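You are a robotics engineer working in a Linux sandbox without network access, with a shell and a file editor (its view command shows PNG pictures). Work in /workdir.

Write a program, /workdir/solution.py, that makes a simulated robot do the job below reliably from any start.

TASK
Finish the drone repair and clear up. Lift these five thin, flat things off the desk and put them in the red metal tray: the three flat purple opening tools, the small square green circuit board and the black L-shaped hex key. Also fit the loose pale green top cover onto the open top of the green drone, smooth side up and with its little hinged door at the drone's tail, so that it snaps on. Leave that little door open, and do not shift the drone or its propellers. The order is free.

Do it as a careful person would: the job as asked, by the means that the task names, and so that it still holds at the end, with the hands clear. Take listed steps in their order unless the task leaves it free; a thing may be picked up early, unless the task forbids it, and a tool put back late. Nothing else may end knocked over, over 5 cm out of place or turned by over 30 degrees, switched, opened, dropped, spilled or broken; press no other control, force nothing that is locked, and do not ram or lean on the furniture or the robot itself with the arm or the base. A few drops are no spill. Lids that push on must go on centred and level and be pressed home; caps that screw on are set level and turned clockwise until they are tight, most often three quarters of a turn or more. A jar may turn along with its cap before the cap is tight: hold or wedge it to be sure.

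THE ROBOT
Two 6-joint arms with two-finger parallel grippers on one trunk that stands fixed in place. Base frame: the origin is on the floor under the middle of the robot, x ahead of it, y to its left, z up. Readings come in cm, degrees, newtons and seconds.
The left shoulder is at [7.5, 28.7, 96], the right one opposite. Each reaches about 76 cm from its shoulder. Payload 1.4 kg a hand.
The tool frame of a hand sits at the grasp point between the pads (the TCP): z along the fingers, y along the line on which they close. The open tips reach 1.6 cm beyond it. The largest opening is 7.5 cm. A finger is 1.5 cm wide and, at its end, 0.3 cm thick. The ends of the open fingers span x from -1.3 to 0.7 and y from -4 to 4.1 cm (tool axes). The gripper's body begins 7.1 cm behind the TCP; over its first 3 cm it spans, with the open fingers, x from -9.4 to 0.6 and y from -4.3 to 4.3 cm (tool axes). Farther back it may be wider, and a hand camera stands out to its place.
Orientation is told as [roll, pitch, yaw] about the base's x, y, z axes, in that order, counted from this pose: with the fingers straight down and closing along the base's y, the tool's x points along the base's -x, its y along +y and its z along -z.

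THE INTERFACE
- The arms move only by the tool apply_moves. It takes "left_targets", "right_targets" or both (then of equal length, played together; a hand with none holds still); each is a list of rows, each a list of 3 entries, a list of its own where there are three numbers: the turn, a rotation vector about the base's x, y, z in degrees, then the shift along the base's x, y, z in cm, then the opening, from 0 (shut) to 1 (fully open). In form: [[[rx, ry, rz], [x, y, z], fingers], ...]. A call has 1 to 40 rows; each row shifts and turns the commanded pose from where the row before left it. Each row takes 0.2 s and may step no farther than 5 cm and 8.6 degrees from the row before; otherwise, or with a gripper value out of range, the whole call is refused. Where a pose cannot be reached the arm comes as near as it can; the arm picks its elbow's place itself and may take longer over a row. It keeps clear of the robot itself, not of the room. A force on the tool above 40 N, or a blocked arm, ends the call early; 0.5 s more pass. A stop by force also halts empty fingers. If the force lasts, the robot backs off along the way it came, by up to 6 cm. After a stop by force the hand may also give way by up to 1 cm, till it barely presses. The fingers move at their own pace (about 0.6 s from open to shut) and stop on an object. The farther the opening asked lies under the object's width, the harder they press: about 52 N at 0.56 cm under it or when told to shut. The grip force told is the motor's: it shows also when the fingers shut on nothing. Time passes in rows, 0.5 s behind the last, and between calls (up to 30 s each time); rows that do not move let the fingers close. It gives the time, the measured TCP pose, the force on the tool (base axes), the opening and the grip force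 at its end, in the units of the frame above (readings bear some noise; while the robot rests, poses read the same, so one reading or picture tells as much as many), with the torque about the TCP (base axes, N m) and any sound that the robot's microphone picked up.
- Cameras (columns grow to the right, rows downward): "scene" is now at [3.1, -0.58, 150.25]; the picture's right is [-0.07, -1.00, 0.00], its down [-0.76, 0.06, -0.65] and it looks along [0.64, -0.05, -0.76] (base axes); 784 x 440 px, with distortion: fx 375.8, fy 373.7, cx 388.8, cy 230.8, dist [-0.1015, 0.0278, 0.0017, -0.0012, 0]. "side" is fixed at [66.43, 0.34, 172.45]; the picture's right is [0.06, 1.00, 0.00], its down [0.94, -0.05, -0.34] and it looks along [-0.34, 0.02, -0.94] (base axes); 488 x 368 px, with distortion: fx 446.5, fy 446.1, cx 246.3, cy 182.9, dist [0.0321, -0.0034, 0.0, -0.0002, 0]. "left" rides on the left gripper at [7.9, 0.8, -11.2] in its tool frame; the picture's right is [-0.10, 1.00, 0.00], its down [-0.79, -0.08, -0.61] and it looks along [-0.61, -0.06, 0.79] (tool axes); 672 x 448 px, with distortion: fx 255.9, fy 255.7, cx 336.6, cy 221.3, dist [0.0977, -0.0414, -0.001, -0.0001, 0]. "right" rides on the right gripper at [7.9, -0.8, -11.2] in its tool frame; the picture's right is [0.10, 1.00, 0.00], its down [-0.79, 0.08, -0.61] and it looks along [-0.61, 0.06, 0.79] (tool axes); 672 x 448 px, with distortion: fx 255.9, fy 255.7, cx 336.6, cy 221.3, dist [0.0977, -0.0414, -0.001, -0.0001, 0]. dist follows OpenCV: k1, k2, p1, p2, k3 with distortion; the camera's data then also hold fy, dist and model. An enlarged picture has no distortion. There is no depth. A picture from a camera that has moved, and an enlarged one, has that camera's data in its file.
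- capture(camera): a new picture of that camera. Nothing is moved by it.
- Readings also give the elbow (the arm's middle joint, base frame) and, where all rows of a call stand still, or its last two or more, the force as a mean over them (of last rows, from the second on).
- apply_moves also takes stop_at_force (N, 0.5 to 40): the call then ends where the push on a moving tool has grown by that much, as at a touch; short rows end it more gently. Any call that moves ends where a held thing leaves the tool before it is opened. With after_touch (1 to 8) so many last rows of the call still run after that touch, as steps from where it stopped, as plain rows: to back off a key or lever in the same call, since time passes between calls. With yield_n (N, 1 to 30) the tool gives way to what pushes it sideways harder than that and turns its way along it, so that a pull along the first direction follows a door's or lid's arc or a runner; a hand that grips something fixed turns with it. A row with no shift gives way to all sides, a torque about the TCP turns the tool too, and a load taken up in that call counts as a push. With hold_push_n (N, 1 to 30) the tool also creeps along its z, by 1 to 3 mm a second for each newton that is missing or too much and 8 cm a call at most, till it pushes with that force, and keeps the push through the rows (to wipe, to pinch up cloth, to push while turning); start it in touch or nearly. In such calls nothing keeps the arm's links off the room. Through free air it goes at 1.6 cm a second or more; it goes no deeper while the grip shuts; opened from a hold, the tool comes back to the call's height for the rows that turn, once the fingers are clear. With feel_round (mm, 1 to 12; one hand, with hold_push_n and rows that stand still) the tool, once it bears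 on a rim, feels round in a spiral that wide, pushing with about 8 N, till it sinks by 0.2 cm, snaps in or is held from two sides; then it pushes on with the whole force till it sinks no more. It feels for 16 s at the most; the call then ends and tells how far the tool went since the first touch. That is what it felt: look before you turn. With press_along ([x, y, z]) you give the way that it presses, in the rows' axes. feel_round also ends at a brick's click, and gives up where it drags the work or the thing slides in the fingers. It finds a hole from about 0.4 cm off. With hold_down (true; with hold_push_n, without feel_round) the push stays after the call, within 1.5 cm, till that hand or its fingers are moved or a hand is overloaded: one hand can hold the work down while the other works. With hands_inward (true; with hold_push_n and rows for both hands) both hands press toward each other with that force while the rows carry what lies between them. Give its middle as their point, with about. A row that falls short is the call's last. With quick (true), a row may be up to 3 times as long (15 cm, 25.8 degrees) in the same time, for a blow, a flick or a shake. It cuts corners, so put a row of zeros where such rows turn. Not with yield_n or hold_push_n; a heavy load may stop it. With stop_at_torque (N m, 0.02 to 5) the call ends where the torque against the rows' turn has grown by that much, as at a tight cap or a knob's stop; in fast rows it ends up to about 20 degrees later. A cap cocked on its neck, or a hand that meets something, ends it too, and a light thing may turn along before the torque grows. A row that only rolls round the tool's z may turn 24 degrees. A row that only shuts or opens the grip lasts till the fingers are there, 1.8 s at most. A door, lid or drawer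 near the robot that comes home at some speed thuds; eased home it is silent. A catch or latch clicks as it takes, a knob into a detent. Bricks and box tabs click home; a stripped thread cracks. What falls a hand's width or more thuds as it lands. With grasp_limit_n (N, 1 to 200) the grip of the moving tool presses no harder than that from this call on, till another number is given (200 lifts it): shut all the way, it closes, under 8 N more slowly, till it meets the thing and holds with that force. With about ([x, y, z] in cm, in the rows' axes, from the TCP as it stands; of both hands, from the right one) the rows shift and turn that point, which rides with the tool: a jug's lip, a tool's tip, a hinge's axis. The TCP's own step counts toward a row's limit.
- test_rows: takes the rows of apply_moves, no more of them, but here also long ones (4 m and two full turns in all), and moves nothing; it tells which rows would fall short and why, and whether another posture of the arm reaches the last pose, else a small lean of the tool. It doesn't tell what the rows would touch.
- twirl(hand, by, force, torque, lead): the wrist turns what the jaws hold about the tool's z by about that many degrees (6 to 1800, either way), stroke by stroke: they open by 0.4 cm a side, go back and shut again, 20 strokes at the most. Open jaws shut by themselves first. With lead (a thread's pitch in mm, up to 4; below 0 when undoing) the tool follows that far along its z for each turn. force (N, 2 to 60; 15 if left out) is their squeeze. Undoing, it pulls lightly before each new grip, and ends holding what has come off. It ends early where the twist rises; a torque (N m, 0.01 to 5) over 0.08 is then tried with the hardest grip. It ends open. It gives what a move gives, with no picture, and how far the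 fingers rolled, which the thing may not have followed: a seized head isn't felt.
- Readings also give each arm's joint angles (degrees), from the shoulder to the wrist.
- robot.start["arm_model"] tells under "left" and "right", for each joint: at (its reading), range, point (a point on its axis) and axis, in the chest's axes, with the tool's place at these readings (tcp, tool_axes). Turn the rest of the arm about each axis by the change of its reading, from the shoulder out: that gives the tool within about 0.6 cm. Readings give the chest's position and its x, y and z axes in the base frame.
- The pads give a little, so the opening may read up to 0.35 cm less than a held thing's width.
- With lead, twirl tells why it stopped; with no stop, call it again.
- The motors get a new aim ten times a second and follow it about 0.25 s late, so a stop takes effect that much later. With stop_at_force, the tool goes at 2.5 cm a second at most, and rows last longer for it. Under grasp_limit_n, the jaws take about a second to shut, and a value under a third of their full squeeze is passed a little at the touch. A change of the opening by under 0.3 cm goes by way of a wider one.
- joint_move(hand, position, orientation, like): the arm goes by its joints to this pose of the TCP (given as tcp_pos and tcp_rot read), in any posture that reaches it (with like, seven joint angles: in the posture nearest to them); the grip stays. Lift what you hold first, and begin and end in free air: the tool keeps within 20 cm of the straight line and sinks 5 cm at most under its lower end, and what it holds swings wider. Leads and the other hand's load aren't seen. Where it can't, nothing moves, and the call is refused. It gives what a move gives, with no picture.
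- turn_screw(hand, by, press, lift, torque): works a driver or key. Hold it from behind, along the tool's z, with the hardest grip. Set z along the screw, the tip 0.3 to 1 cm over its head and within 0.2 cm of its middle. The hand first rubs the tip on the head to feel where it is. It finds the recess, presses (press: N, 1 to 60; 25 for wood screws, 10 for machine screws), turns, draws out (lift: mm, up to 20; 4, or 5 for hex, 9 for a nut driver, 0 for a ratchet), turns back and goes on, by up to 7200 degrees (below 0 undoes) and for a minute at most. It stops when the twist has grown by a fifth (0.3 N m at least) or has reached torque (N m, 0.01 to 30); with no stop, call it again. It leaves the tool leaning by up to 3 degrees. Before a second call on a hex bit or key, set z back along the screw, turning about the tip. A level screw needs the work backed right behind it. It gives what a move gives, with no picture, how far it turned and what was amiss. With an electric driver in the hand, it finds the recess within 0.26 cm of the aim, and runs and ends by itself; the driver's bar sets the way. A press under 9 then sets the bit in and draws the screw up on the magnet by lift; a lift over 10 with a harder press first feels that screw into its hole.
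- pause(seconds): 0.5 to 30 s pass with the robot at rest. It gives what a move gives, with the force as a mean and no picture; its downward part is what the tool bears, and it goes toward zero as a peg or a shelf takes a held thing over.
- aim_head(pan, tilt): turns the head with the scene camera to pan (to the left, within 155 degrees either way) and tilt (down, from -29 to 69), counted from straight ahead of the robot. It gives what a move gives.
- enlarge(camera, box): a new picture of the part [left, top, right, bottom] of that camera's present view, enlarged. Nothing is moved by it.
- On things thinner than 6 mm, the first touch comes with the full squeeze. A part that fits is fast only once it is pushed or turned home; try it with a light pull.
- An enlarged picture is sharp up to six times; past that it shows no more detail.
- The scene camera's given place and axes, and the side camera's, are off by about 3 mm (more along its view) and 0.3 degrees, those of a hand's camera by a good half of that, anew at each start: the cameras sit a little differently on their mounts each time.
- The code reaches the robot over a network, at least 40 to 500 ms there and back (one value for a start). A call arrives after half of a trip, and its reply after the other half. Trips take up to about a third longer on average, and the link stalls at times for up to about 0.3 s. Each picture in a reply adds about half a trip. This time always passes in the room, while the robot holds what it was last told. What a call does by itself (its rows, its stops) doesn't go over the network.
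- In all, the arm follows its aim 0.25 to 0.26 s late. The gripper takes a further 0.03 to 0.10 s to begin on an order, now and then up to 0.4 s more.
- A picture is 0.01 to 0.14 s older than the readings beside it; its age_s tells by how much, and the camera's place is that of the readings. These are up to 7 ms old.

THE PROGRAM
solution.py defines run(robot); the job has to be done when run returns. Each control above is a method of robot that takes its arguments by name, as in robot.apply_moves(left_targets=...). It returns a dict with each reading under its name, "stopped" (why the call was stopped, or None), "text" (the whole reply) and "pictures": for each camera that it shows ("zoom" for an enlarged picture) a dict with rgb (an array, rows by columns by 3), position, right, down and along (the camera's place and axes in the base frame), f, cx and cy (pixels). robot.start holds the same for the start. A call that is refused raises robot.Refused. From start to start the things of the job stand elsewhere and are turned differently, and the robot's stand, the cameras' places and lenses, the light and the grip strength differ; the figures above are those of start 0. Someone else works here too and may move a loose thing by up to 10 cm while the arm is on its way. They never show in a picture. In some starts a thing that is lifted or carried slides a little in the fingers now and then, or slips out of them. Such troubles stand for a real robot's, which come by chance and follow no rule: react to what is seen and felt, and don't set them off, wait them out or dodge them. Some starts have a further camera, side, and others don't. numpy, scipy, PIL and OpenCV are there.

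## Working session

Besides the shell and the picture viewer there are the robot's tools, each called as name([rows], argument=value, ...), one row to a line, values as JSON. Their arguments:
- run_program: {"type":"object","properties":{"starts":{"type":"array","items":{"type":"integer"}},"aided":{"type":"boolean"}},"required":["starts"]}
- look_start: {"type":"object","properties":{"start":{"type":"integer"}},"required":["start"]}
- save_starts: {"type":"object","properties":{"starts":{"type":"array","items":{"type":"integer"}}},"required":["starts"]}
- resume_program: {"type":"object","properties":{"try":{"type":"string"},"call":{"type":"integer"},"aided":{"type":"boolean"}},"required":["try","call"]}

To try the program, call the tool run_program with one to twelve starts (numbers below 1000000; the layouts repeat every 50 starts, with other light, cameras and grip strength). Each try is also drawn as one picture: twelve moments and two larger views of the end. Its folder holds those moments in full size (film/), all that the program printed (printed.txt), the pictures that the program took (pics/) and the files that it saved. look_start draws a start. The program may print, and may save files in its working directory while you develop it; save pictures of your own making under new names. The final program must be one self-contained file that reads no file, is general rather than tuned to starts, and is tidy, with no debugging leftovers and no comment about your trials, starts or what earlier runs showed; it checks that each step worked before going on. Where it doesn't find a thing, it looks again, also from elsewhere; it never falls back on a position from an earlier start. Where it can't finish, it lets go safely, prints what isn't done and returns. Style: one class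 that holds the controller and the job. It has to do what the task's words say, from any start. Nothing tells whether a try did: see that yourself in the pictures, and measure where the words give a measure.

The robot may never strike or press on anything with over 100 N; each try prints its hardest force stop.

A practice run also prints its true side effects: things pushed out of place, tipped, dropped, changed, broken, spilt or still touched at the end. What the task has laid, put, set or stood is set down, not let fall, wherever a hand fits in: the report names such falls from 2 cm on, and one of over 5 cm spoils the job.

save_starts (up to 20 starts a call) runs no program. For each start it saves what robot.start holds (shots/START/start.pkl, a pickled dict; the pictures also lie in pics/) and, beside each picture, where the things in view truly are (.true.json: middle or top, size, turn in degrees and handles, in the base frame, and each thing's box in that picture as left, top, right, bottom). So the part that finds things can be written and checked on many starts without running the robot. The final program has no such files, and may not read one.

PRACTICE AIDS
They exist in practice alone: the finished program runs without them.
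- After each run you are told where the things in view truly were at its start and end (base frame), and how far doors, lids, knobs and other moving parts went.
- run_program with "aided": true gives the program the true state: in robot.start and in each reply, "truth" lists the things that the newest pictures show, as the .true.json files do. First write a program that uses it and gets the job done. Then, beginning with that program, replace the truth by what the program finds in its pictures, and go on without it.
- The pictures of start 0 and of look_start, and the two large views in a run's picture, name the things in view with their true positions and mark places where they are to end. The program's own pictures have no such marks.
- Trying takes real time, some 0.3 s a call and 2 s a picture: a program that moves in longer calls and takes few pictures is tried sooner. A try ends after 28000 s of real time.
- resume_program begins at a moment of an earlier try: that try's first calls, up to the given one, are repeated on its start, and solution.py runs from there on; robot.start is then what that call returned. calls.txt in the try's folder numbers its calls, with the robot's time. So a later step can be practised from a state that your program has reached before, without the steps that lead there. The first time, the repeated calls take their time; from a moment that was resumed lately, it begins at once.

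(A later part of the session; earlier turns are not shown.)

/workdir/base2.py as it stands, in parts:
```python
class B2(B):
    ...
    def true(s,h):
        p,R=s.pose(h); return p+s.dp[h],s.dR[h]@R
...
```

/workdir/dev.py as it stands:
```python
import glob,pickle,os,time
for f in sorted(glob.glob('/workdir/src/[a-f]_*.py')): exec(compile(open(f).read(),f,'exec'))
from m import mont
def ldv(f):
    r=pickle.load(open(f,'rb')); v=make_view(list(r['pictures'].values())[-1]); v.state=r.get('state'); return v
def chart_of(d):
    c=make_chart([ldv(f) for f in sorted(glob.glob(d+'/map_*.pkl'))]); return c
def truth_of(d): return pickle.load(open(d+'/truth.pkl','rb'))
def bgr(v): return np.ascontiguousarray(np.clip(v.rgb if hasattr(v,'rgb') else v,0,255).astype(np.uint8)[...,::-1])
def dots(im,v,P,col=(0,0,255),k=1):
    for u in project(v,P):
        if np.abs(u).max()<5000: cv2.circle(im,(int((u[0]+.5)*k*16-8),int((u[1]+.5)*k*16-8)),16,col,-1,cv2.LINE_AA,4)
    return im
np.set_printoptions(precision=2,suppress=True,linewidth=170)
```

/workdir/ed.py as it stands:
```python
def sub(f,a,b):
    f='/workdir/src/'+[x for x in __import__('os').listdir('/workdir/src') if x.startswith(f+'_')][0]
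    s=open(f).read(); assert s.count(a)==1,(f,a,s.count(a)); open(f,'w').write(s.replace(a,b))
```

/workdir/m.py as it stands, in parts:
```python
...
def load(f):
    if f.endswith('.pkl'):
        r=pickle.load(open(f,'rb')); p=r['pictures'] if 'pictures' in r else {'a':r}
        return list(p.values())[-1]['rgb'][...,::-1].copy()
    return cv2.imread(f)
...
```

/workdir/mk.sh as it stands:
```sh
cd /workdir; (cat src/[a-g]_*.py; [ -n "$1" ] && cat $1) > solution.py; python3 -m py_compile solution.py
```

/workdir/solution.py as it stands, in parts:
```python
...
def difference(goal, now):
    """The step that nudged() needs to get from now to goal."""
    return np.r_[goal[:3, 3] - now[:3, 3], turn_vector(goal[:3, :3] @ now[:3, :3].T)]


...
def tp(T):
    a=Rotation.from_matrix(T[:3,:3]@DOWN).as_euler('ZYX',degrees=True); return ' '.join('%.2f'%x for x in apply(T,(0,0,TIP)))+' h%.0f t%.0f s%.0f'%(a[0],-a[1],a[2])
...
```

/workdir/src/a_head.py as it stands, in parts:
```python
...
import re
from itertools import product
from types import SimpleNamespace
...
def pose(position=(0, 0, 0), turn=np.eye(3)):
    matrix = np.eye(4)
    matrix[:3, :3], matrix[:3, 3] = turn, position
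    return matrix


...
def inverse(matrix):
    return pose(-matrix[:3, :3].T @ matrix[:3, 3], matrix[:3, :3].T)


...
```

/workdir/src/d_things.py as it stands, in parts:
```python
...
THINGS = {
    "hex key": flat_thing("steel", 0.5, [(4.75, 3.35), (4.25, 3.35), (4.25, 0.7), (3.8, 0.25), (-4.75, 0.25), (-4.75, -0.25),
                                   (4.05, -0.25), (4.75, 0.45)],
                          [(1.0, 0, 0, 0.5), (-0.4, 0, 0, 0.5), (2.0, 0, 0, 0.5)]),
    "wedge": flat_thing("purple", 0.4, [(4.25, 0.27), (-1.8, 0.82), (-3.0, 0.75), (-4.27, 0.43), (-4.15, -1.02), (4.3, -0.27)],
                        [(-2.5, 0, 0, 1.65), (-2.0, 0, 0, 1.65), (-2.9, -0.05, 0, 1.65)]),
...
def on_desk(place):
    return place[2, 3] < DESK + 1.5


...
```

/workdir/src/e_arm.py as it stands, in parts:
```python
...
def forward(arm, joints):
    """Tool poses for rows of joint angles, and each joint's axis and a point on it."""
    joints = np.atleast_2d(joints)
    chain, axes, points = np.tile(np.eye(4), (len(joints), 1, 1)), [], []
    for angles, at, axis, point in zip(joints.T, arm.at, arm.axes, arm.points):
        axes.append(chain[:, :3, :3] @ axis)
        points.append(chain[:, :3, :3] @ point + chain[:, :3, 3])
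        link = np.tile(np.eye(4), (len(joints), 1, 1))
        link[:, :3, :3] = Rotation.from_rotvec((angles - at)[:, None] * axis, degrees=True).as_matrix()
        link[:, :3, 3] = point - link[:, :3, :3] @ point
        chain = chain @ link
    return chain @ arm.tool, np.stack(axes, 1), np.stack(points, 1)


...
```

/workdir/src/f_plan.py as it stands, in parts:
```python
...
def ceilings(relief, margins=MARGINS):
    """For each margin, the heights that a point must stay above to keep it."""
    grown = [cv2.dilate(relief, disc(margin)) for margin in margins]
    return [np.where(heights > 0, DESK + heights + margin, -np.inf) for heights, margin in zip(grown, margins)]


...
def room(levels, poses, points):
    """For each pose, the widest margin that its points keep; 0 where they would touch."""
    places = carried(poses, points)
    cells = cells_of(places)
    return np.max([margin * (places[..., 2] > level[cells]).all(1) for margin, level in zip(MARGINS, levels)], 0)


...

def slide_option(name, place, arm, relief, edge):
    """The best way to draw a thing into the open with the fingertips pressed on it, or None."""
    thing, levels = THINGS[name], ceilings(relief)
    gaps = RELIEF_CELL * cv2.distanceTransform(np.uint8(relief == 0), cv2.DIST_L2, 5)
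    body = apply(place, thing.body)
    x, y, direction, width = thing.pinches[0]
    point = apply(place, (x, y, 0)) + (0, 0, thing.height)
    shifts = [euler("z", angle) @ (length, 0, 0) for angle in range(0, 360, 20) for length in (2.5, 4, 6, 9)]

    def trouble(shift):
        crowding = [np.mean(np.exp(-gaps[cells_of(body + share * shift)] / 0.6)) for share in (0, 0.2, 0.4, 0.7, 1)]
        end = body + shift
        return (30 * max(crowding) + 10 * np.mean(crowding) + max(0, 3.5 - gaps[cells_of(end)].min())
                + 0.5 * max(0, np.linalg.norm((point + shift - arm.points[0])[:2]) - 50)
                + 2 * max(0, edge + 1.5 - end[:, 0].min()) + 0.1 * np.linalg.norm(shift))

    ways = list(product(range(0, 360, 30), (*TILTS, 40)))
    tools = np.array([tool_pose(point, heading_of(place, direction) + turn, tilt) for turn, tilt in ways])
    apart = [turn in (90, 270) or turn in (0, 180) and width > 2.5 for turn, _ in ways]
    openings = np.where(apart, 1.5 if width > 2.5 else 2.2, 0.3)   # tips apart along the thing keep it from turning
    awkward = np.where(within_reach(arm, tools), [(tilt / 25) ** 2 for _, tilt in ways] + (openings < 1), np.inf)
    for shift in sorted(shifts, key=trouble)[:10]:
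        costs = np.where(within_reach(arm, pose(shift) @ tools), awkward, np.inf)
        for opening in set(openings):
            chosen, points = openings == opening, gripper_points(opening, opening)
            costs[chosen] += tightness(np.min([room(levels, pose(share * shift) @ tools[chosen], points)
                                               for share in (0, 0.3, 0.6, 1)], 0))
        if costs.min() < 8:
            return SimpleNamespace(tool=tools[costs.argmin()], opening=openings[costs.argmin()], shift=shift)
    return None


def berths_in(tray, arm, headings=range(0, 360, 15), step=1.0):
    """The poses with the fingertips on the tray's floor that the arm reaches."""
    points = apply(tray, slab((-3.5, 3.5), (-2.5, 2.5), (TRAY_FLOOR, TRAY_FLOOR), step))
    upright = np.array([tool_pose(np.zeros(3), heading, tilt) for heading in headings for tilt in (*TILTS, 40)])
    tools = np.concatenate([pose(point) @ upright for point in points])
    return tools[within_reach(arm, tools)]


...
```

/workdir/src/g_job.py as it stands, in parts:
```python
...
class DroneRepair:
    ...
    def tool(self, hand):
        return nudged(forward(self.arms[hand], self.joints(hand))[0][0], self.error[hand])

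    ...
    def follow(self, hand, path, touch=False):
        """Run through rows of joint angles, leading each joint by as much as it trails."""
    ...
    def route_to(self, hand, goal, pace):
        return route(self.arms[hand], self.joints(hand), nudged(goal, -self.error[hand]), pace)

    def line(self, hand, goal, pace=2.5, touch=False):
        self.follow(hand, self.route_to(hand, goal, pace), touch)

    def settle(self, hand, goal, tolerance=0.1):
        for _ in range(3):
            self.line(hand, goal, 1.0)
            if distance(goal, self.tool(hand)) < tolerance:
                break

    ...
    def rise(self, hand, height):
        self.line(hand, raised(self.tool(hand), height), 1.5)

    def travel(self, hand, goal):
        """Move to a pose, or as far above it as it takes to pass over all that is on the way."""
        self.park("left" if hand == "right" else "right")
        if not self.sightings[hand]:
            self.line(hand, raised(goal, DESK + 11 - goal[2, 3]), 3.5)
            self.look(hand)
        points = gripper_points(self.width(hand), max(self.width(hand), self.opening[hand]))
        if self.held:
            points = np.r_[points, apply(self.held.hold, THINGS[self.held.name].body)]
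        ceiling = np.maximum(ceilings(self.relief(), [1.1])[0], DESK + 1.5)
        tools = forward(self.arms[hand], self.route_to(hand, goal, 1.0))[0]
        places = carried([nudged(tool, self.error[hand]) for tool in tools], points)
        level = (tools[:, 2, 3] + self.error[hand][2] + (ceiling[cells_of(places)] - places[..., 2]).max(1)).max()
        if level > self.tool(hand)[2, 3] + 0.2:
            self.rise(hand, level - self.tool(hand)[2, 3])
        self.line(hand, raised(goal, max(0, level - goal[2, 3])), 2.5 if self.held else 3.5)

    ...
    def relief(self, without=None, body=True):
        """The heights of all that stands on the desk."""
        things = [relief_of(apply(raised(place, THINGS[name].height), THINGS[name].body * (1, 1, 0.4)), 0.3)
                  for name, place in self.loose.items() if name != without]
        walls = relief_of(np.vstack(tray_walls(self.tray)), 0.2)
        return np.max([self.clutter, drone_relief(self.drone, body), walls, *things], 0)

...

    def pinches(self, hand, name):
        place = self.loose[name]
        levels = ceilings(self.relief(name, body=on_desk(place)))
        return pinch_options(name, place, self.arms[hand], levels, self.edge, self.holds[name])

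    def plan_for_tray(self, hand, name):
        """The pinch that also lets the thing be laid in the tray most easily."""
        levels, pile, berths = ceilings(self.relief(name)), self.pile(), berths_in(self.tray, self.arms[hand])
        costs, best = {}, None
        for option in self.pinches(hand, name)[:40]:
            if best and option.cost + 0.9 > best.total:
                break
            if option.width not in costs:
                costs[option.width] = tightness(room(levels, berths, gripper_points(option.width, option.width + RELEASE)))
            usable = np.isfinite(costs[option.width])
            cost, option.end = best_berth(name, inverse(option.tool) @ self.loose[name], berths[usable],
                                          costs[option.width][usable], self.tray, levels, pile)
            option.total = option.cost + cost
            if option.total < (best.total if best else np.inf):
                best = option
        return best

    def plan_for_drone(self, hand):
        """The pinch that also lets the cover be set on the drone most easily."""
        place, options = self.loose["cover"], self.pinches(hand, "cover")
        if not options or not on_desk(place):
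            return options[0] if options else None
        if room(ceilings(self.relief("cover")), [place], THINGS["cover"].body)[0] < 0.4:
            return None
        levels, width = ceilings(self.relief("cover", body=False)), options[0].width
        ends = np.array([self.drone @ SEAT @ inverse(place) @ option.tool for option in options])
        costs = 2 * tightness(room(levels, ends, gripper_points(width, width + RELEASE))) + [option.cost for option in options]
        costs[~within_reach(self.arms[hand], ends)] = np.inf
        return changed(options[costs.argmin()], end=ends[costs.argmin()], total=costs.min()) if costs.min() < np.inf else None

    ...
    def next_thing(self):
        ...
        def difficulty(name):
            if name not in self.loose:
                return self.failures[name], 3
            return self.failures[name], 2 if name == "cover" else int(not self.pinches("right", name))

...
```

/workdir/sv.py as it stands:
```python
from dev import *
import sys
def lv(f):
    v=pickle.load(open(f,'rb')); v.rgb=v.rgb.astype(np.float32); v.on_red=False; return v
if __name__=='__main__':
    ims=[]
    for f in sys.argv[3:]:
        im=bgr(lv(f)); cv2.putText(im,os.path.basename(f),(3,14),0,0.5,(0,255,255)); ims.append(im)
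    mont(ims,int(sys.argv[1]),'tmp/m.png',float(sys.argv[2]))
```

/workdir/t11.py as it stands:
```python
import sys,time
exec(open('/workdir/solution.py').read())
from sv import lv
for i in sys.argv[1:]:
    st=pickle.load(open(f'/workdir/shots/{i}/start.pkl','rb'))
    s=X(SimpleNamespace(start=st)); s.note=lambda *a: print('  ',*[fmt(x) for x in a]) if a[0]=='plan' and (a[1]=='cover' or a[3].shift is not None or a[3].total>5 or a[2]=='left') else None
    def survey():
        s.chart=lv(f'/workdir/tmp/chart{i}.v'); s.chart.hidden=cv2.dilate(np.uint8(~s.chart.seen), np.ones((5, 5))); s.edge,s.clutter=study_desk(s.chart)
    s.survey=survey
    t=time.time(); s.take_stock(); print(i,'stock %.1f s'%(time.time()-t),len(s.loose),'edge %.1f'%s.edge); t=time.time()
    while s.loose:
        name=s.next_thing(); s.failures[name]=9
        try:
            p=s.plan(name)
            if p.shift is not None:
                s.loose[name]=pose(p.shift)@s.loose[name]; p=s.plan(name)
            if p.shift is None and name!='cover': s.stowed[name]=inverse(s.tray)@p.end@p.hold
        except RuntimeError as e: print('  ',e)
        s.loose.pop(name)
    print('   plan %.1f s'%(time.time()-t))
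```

View /workdir/tmp/m.png

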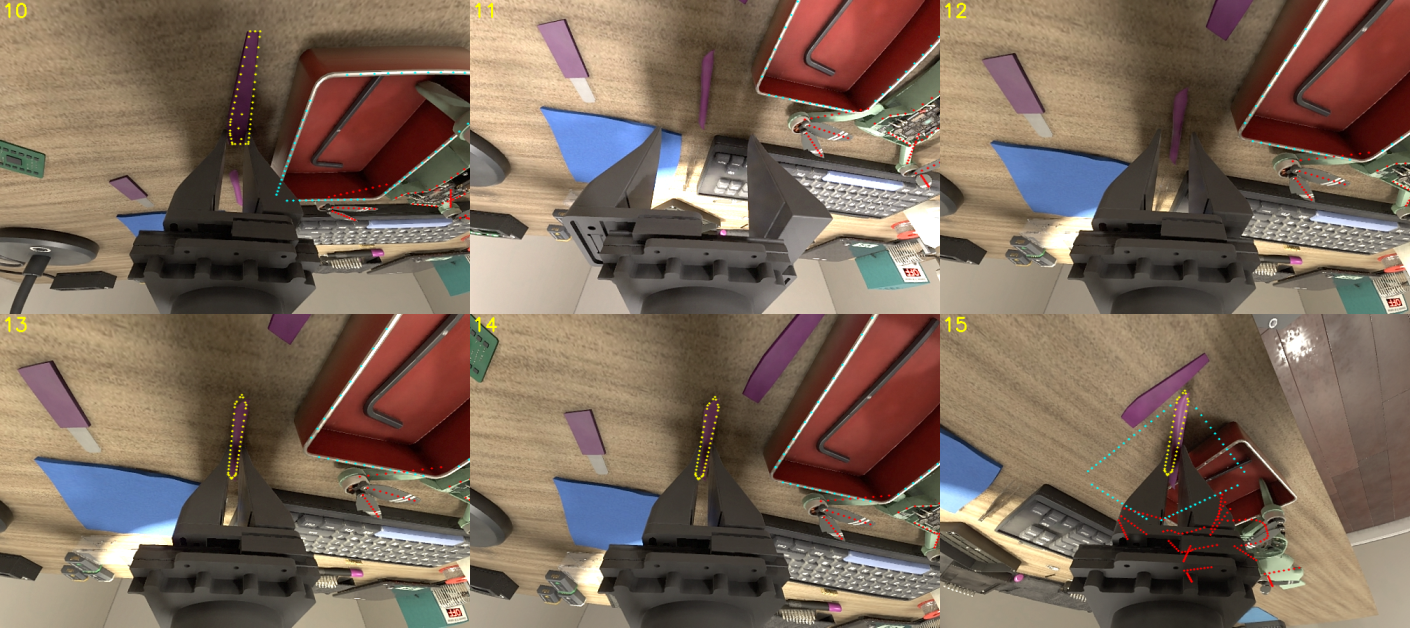

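```bash
cd /workdir && cat > t23.py <<'E'
exec(open('/workdir/solution.py').read())
from sv import lv
import sys
for n in sys.argv[2:]:
    v=lv(f'runs/{sys.argv[1]}/l{int(n):02d}.v'); print(n,tp(v.tool),'j',v.joints,'corr',difference(v.tool,v.before))
E
python3 t23.py 021_start1 6 7 11 12 13 14 15; sed -n 100,104p runs/021_start1/calls.txt; ls runs/021_start1/film
```

```text
6 40.72 -0.13 78.70 h-0 t-0 s-1 j [38.02 66.99 41.42 74.71 92.27 32.74] corr [-1.13 -0.43 -1.06 -0.36  0.27 -0.28]
7 41.54 0.91 77.25 h-8 t0 s-0 j [37.83 71.47 35.63 75.28 92.18 40.26] corr [-0.25 -0.14 -0.08 -0.07  0.12  0.08]
11 50.72 -6.48 80.75 h7 t11 s1 j [28.35 68.54 33.97 70.22 95.9  15.75] corr [-0.18 -0.18  0.16  0.98 -0.25  0.12]
12 50.03 -6.80 76.27 h7 t9 s-1 j [28.38 71.66 36.88 65.4  96.16 15.63] corr [-0.59 -0.17 -0.51 -1.03  0.56 -0.15]
13 50.70 -6.58 75.35 h7 t11 s-0 j [28.2  72.69 37.17 62.85 95.87 15.5 ] corr [ 0.05 -0.    0.11  0.11 -0.03  0.02]
14 47.24 -8.35 76.59 h7 t3 s-3 j [28.16 73.52 33.08 74.8  95.84 15.34] corr [-0.21 -0.06 -0.18  0.05 -0.19 -0.1 ]
15 38.39 -0.10 77.91 h45 t3 s-1 j [43.73 58.12 59.4  61.14 92.75 -6.88] corr [ 0.35  0.19 -0.17 -0.32  0.47 -0.02]
100 203.3 s apply_moves
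101 205.7 s apply_moves
102 205.8 s capture
103 208.6 s apply_moves
104 210.6 s apply_moves
00_0s.png
01_46s.png
02_84s.png
03_128s.png
04_201s.png
05_258s.png
06_359s.png
07_442s.png
08_595s.png
09_669s.png
10_840s.png
11_859s.png
```

```bash
cd /workdir && grep -h "plan cover" runs/021_start*/log.txt | cut -c1-140; grep "stock drone" runs/021_start4/log.txt | head -1; python3 - <<'E'
import json,glob
for i in range(40):
    T={}
    for f in glob.glob(f'/workdir/shots/{i}/**/*.true.json',recursive=True):
        for t in json.load(open(f))['things']:
            if 'centre' in t: T[t['name']]=t
    g=lambda n:[t for k,t in T.items() if n in k and 'door' not in k]
    d=g('camera drone'); c=g('cover'); tr=g('red battery')
    print(i,'drone',d and (d[0]['centre'][:2],round(d[0]['yaw']+90)),'cover',c and c[0]['centre'][:2],'tray',tr and tr[0]['centre'][:2],end=' || ' if i%2==0 else '\n')
E
```

```text
 389 L34 plan cover left 47.82 32.20 75.23 h-88 t30 s0 op7.2 cost 2.4/4.6 -> 48.02 17.59 78.50 h-7 t32 s-2
 358 L32 plan cover left SLIDE 42.54 36.55 76.30 h2 t-0 s0 by [-4.6   3.86  0.  ]
 380 L35 plan cover left SLIDE 40.81 38.73 76.35 h-88 t-0 s0 by [-3.06  2.57  0.  ]
 407 L38 plan cover left 40.59 40.18 75.00 h90 t-0 s0 op7.2 cost 1.0/5.0 -> 43.23 17.26 78.33 h-26 t-3 s0
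 308 L35 plan cover left 42.15 36.51 75.00 h93 t-0 s0 op7.2 cost 1.0/3.2 -> 43.85 19.38 78.22 h-80 t-2 s1
 311 L38 plan cover left 47.67 30.99 75.22 h-88 t30 s0 op7.2 cost 2.4/6.4 -> 41.30 13.29 78.31 h-3 t32 s-2
 332 L31 plan cover left SLIDE 52.58 31.47 76.30 h-88 t-0 s0 by [3.06 2.57 0.  ]
 362 L34 plan cover left 55.12 33.38 75.23 h-89 t30 s0 op7.2 cost 2.4/6.4 -> 46.07 14.09 78.45 h11 t32 s-2
 335 L38 plan cover left SLIDE 52.25 36.79 76.30 h-88 t-0 s0 by [1.04 5.91 0.  ]
 362 L41 plan cover left 53.35 41.27 75.00 h91 t-0 s0 op7.2 cost 1.0/3.2 -> 52.54 18.75 78.28 h58 t-2 s2
 373 L42 plan cover left 54.40 42.48 75.06 h104 t10 s0 op7.2 cost 1.1/3.3 -> 52.72 19.03 78.31 h58 t8 s2
   8 L00 stock drone 1.00 [46.62 13.84 75.00 | -0.0 -0.0 10.3]
0 drone ([48.0, 16.7], -10) cover [] tray [42.5, -1.9] || 1 drone ([44.0, 14.2], 165) cover [] tray [41.5, 2.1]
2 drone ([41.5, 13.5], -6) cover [] tray [] || 3 drone ([42.0, 10.8], -16) cover [] tray []
4 drone ([46.5, 14.0], 8) cover [] tray [] || 5 drone ([44.1, 14.6], 79) cover [] tray []
6 drone ([52.3, 18.7], 235) cover [] tray [] || 7 drone ([42.8, 13.1], 197) cover [] tray []
8 drone ([44.7, 9.9], 252) cover [] tray [] || 9 drone ([50.1, 15.1], -76) cover [] tray []
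10 drone ([44.4, 19.5], 98) cover [] tray [] || 11 drone ([47.7, 8.3], -11) cover [] tray []
12 drone ([40.1, 19.2], -7) cover [] tray [] || 13 drone ([37.6, 14.9], 260) cover [] tray []
14 drone ([42.8, 9.5], 222) cover [] tray [] || 15 drone ([44.5, 13.2], 244) cover [] tray [42.2, -2.2]
16 drone ([40.3, 12.0], -62) cover [] tray [] || 17 drone ([39.2, 9.5], -86) cover [] tray []
18 drone ([43.3, 14.3], 92) cover [] tray [] || 19 drone ([45.5, 11.5], -4) cover [] tray [44.5, -3.8]
20 drone ([44.7, 16.6], 179) cover [] tray [] || 21 drone ([52.3, 12.3], 21) cover [] tray []
22 drone ([46.0, 18.3], 187) cover [] tray [] || 23 drone ([50.1, 9.6], 67) cover [] tray [51.3, -7.0]
24 drone ([48.4, 8.1], 18) cover [] tray [] || 25 drone ([46.6, 13.8], 186) cover [] tray []
26 drone ([46.9, 15.8], -16) cover [] tray [46.5, 2.2] || 27 drone ([52.6, 8.1], 60) cover [] tray []
28 drone ([44.5, 14.9], -13) cover [] tray [] || 29 drone ([49.2, 12.2], 0) cover [] tray []
30 drone ([48.9, 19.0], -25) cover [] tray [] || 31 drone ([44.2, 22.2], 0) cover [] tray [46.6, 5.5]
32 drone ([48.5, 20.6], -9) cover [] tray [] || 33 drone ([46.4, 10.1], 256) cover [] tray []
34 drone ([37.3, 25.3], 267) cover [] tray [] || 35 drone ([39.0, 10.6], 268) cover [] tray []
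36 drone ([41.3, 14.2], 186) cover [] tray [] || 37 drone ([39.8, 12.2], -17) cover [] tray [40.4, -2.9]
38 drone ([36.7, 16.2], -82) cover [] tray [] || 39 drone ([47.8, 17.7], 222) cover [] tray []
```

```bash
cd /workdir && python3 - <<'E'
from ed import sub
sub('f','''def slide_option(name, place, arm, relief, edge):
    """The best way to draw a thing into the open with the fingertips pressed on it, or None."""''','''def slide_options(name, place, arm, relief, edge):
    """Ways to draw a thing into the open with the fingertips pressed on it, the best first."""''')
sub('f',"[:2]) - 50)","[:2]) - 45)")
sub('f',"key=trouble)[:10]:","key=trouble)[:16]:")
sub('f',"""            return SimpleNamespace(tool=tools[costs.argmin()], opening=openings[costs.argmin()], shift=shift)
    return None
""","""            yield SimpleNamespace(tool=tools[costs.argmin()], opening=openings[costs.argmin()], shift=shift)
""")
sub('g','''    def pinches(self, hand, name):
        place = self.loose[name]
''','''    def pinches(self, hand, name, place):
''')
sub('g',"def plan_for_tray(self, hand, name):","def plan_for_tray(self, hand, name, place):")
sub('g','''        levels, pile, berths = ceilings(self.relief(name)), self.pile(), berths_in(self.tray, self.arms[hand])
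        costs, best = {}, None
        for option in self.pinches(hand, name)[:40]:
''','''        options, costs, best = self.pinches(hand, name, place), {}, None
        if not options:
            return None
        levels, pile, berths = ceilings(self.relief(name)), self.pile(), berths_in(self.tray, self.arms[hand])
        for option in options[:40]:
''')
sub('g',"inverse(option.tool) @ self.loose[name], berths[usable]","inverse(option.tool) @ place, berths[usable]")
sub('g',"def plan_for_drone(self, hand):","def plan_for_drone(self, hand, name, place):")
sub('g','''        place, options = self.loose["cover"], self.pinches(hand, "cover")
''','''        options = self.pinches(hand, name, place)
''')
sub('g','''room(ceilings(self.relief("cover")), [place], THINGS["cover"].body)''','''room(ceilings(self.relief(name)), [place], THINGS[name].body)''')
sub('g','''ceilings(self.relief("cover", body=False))''','''ceilings(self.relief(name, body=False))''')
sub('g','''        place = self.loose[name]
        for hand in ("left", "right") if name == "cover" or place[1, 3] > 20 else ("right", "left"):
            plan = self.plan_for_drone(hand) if name == "cover" else self.plan_for_tray(hand, name)
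            plan = plan or slide_option(name, place, self.arms[hand], self.relief(name), self.edge)
''','''        place, planner = self.loose[name], self.plan_for_drone if name == "cover" else self.plan_for_tray
        for hand in ("left", "right") if name == "cover" or place[1, 3] > 20 else ("right", "left"):
            plan = planner(hand, name, place)
            if not plan and on_desk(place):
                slides = list(slide_options(name, place, self.arms[hand], self.relief(name), self.edge))
                freeing = (slide for slide in slides if planner(hand, name, pose(slide.shift) @ place))
                plan = next(chain(freeing, slides), None)
''')
sub('g','''int(not self.pinches("right", name))''','''int(not self.pinches("right", name, self.loose[name]))''')
sub('a',"from itertools import product","from itertools import chain, product")
sub('e',"""    chain, axes, points = np.tile(np.eye(4), (len(joints), 1, 1)), [], []""","""    frame, axes, points = np.tile(np.eye(4), (len(joints), 1, 1)), [], []""")
sub('e',"""        axes.append(chain[:, :3, :3] @ axis)
        points.append(chain[:, :3, :3] @ point + chain[:, :3, 3])""","""        axes.append(frame[:, :3, :3] @ axis)
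        points.append(frame[:, :3, :3] @ point + frame[:, :3, 3])""")
sub('e',"""        chain = chain @ link
    return chain @ arm.tool""","""        frame = frame @ link
    return frame @ arm.tool""")
sub('g',"""        if level > self.tool(hand)[2, 3] + 0.2:
            self.rise(hand, level - self.tool(hand)[2, 3])
""","""        for _ in range(2):
            if level > self.tool(hand)[2, 3] + 0.3:
                self.rise(hand, level - self.tool(hand)[2, 3])
        if level > self.tool(hand)[2, 3] + 0.9:
            raise RuntimeError(f"the {hand} hand does not get high enough")
""")
sub('g',"""        self.follow(hand, self.route_to(hand, goal, pace), touch)
""","""        self.follow(hand, self.route_to(hand, goal, pace), touch)
        if np.linalg.norm(difference(goal, self.tool(hand))[:3]) > 3:
            raise RuntimeError(f"the {hand} hand has fallen short")
""")
s=open('t11.py').read()
s=s.replace("""            if p.shift is not None:
                s.loose""","""            for _ in range(3):
              if p.shift is not None:
                s.loose""").replace("a[3].total>5","a[3].total>7.5")
s=s.replace("import sys,time","import sys,time,os; os.environ['OMP_NUM_THREADS']=os.environ['OPENBLAS_NUM_THREADS']='1'")
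open('t11.py','w').write(s)
E
sh mk.sh xdbg.py; (python3 t11.py 4 1 6 > tmp/o1.txt 2>&1 & python3 t11.py 7 9 10 > tmp/o2.txt 2>&1; wait); cat tmp/o1.txt tmp/o2.txt | cut -c1-150
```

```text
4 stock 22.7 s 6 edge 39.8
   plan pry tool right SLIDE 60.55 -15.50 75.62 h12 t30 s0 by [-8.46 -3.08  0.  ]
   plan cover left SLIDE 52.57 31.47 76.30 h-88 t-0 s0 by [-3.   5.2  0. ]
   plan cover left 49.57 36.60 75.22 h-88 t30 s-0 op7.2 cost 2.4/6.4 -> 46.12 14.09 78.48 h11 t32 s-1
   plan 18.9 s
1 stock 22.1 s 6 edge 29.8
   plan cover left SLIDE 42.54 36.56 76.30 h-88 t-0 s0 by [-1.04  5.91  0.  ]
   plan cover left 41.51 42.15 75.00 h92 t-0 s0 op7.2 cost 1.0/5.0 -> 44.04 13.62 78.26 h-13 t-3 s1
   plan 16.5 s
6 stock 14.9 s 6 edge 39.5
   plan case opener right SLIDE 61.70 -6.63 75.69 h-3 t40 s0 by [-8.46 -3.08  0.  ]
   plan cover left SLIDE 52.25 36.79 76.30 h-88 t-0 s0 by [-4.5   7.79  0.  ]
   plan cover left 47.75 44.59 75.06 h92 t10 s0 op7.2 cost 1.1/5.1 -> 52.62 18.92 78.31 h58 t8 s1
   plan 14.8 s
7 stock 23.5 s 6 edge 34.6
   plan cover left SLIDE 47.10 31.11 76.30 h93 t-0 s0 by [4.5  7.79 0.  ]
   plan cover left 51.62 38.58 75.00 h93 t-0 s0 op7.2 cost 1.0/5.0 -> 42.75 12.30 78.26 h20 t-3 s1
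   plan 17.0 s
9 stock 19.8 s 6 edge 39.8
   plan cover left SLIDE 52.65 32.03 76.30 h-88 t-0 s0 by [-4.5   7.79  0.  ]
   plan cover left 48.15 39.76 75.23 h-88 t30 s0 op7.2 cost 2.4/6.4 -> 50.51 15.79 78.48 h-73 t32 s-1
   plan 12.2 s
10 stock 19.4 s 6 edge 29.7
   plan wedge right SLIDE 40.88 -5.93 75.40 h-64 t-0 s0 by [-0.69 -3.94  0.  ]
   plan cover left 42.16 36.51 75.00 h93 t-0 s0 op7.2 cost 1.0/5.0 -> 43.82 19.44 78.27 h-80 t-2 s1
   plan 19.8 s
```

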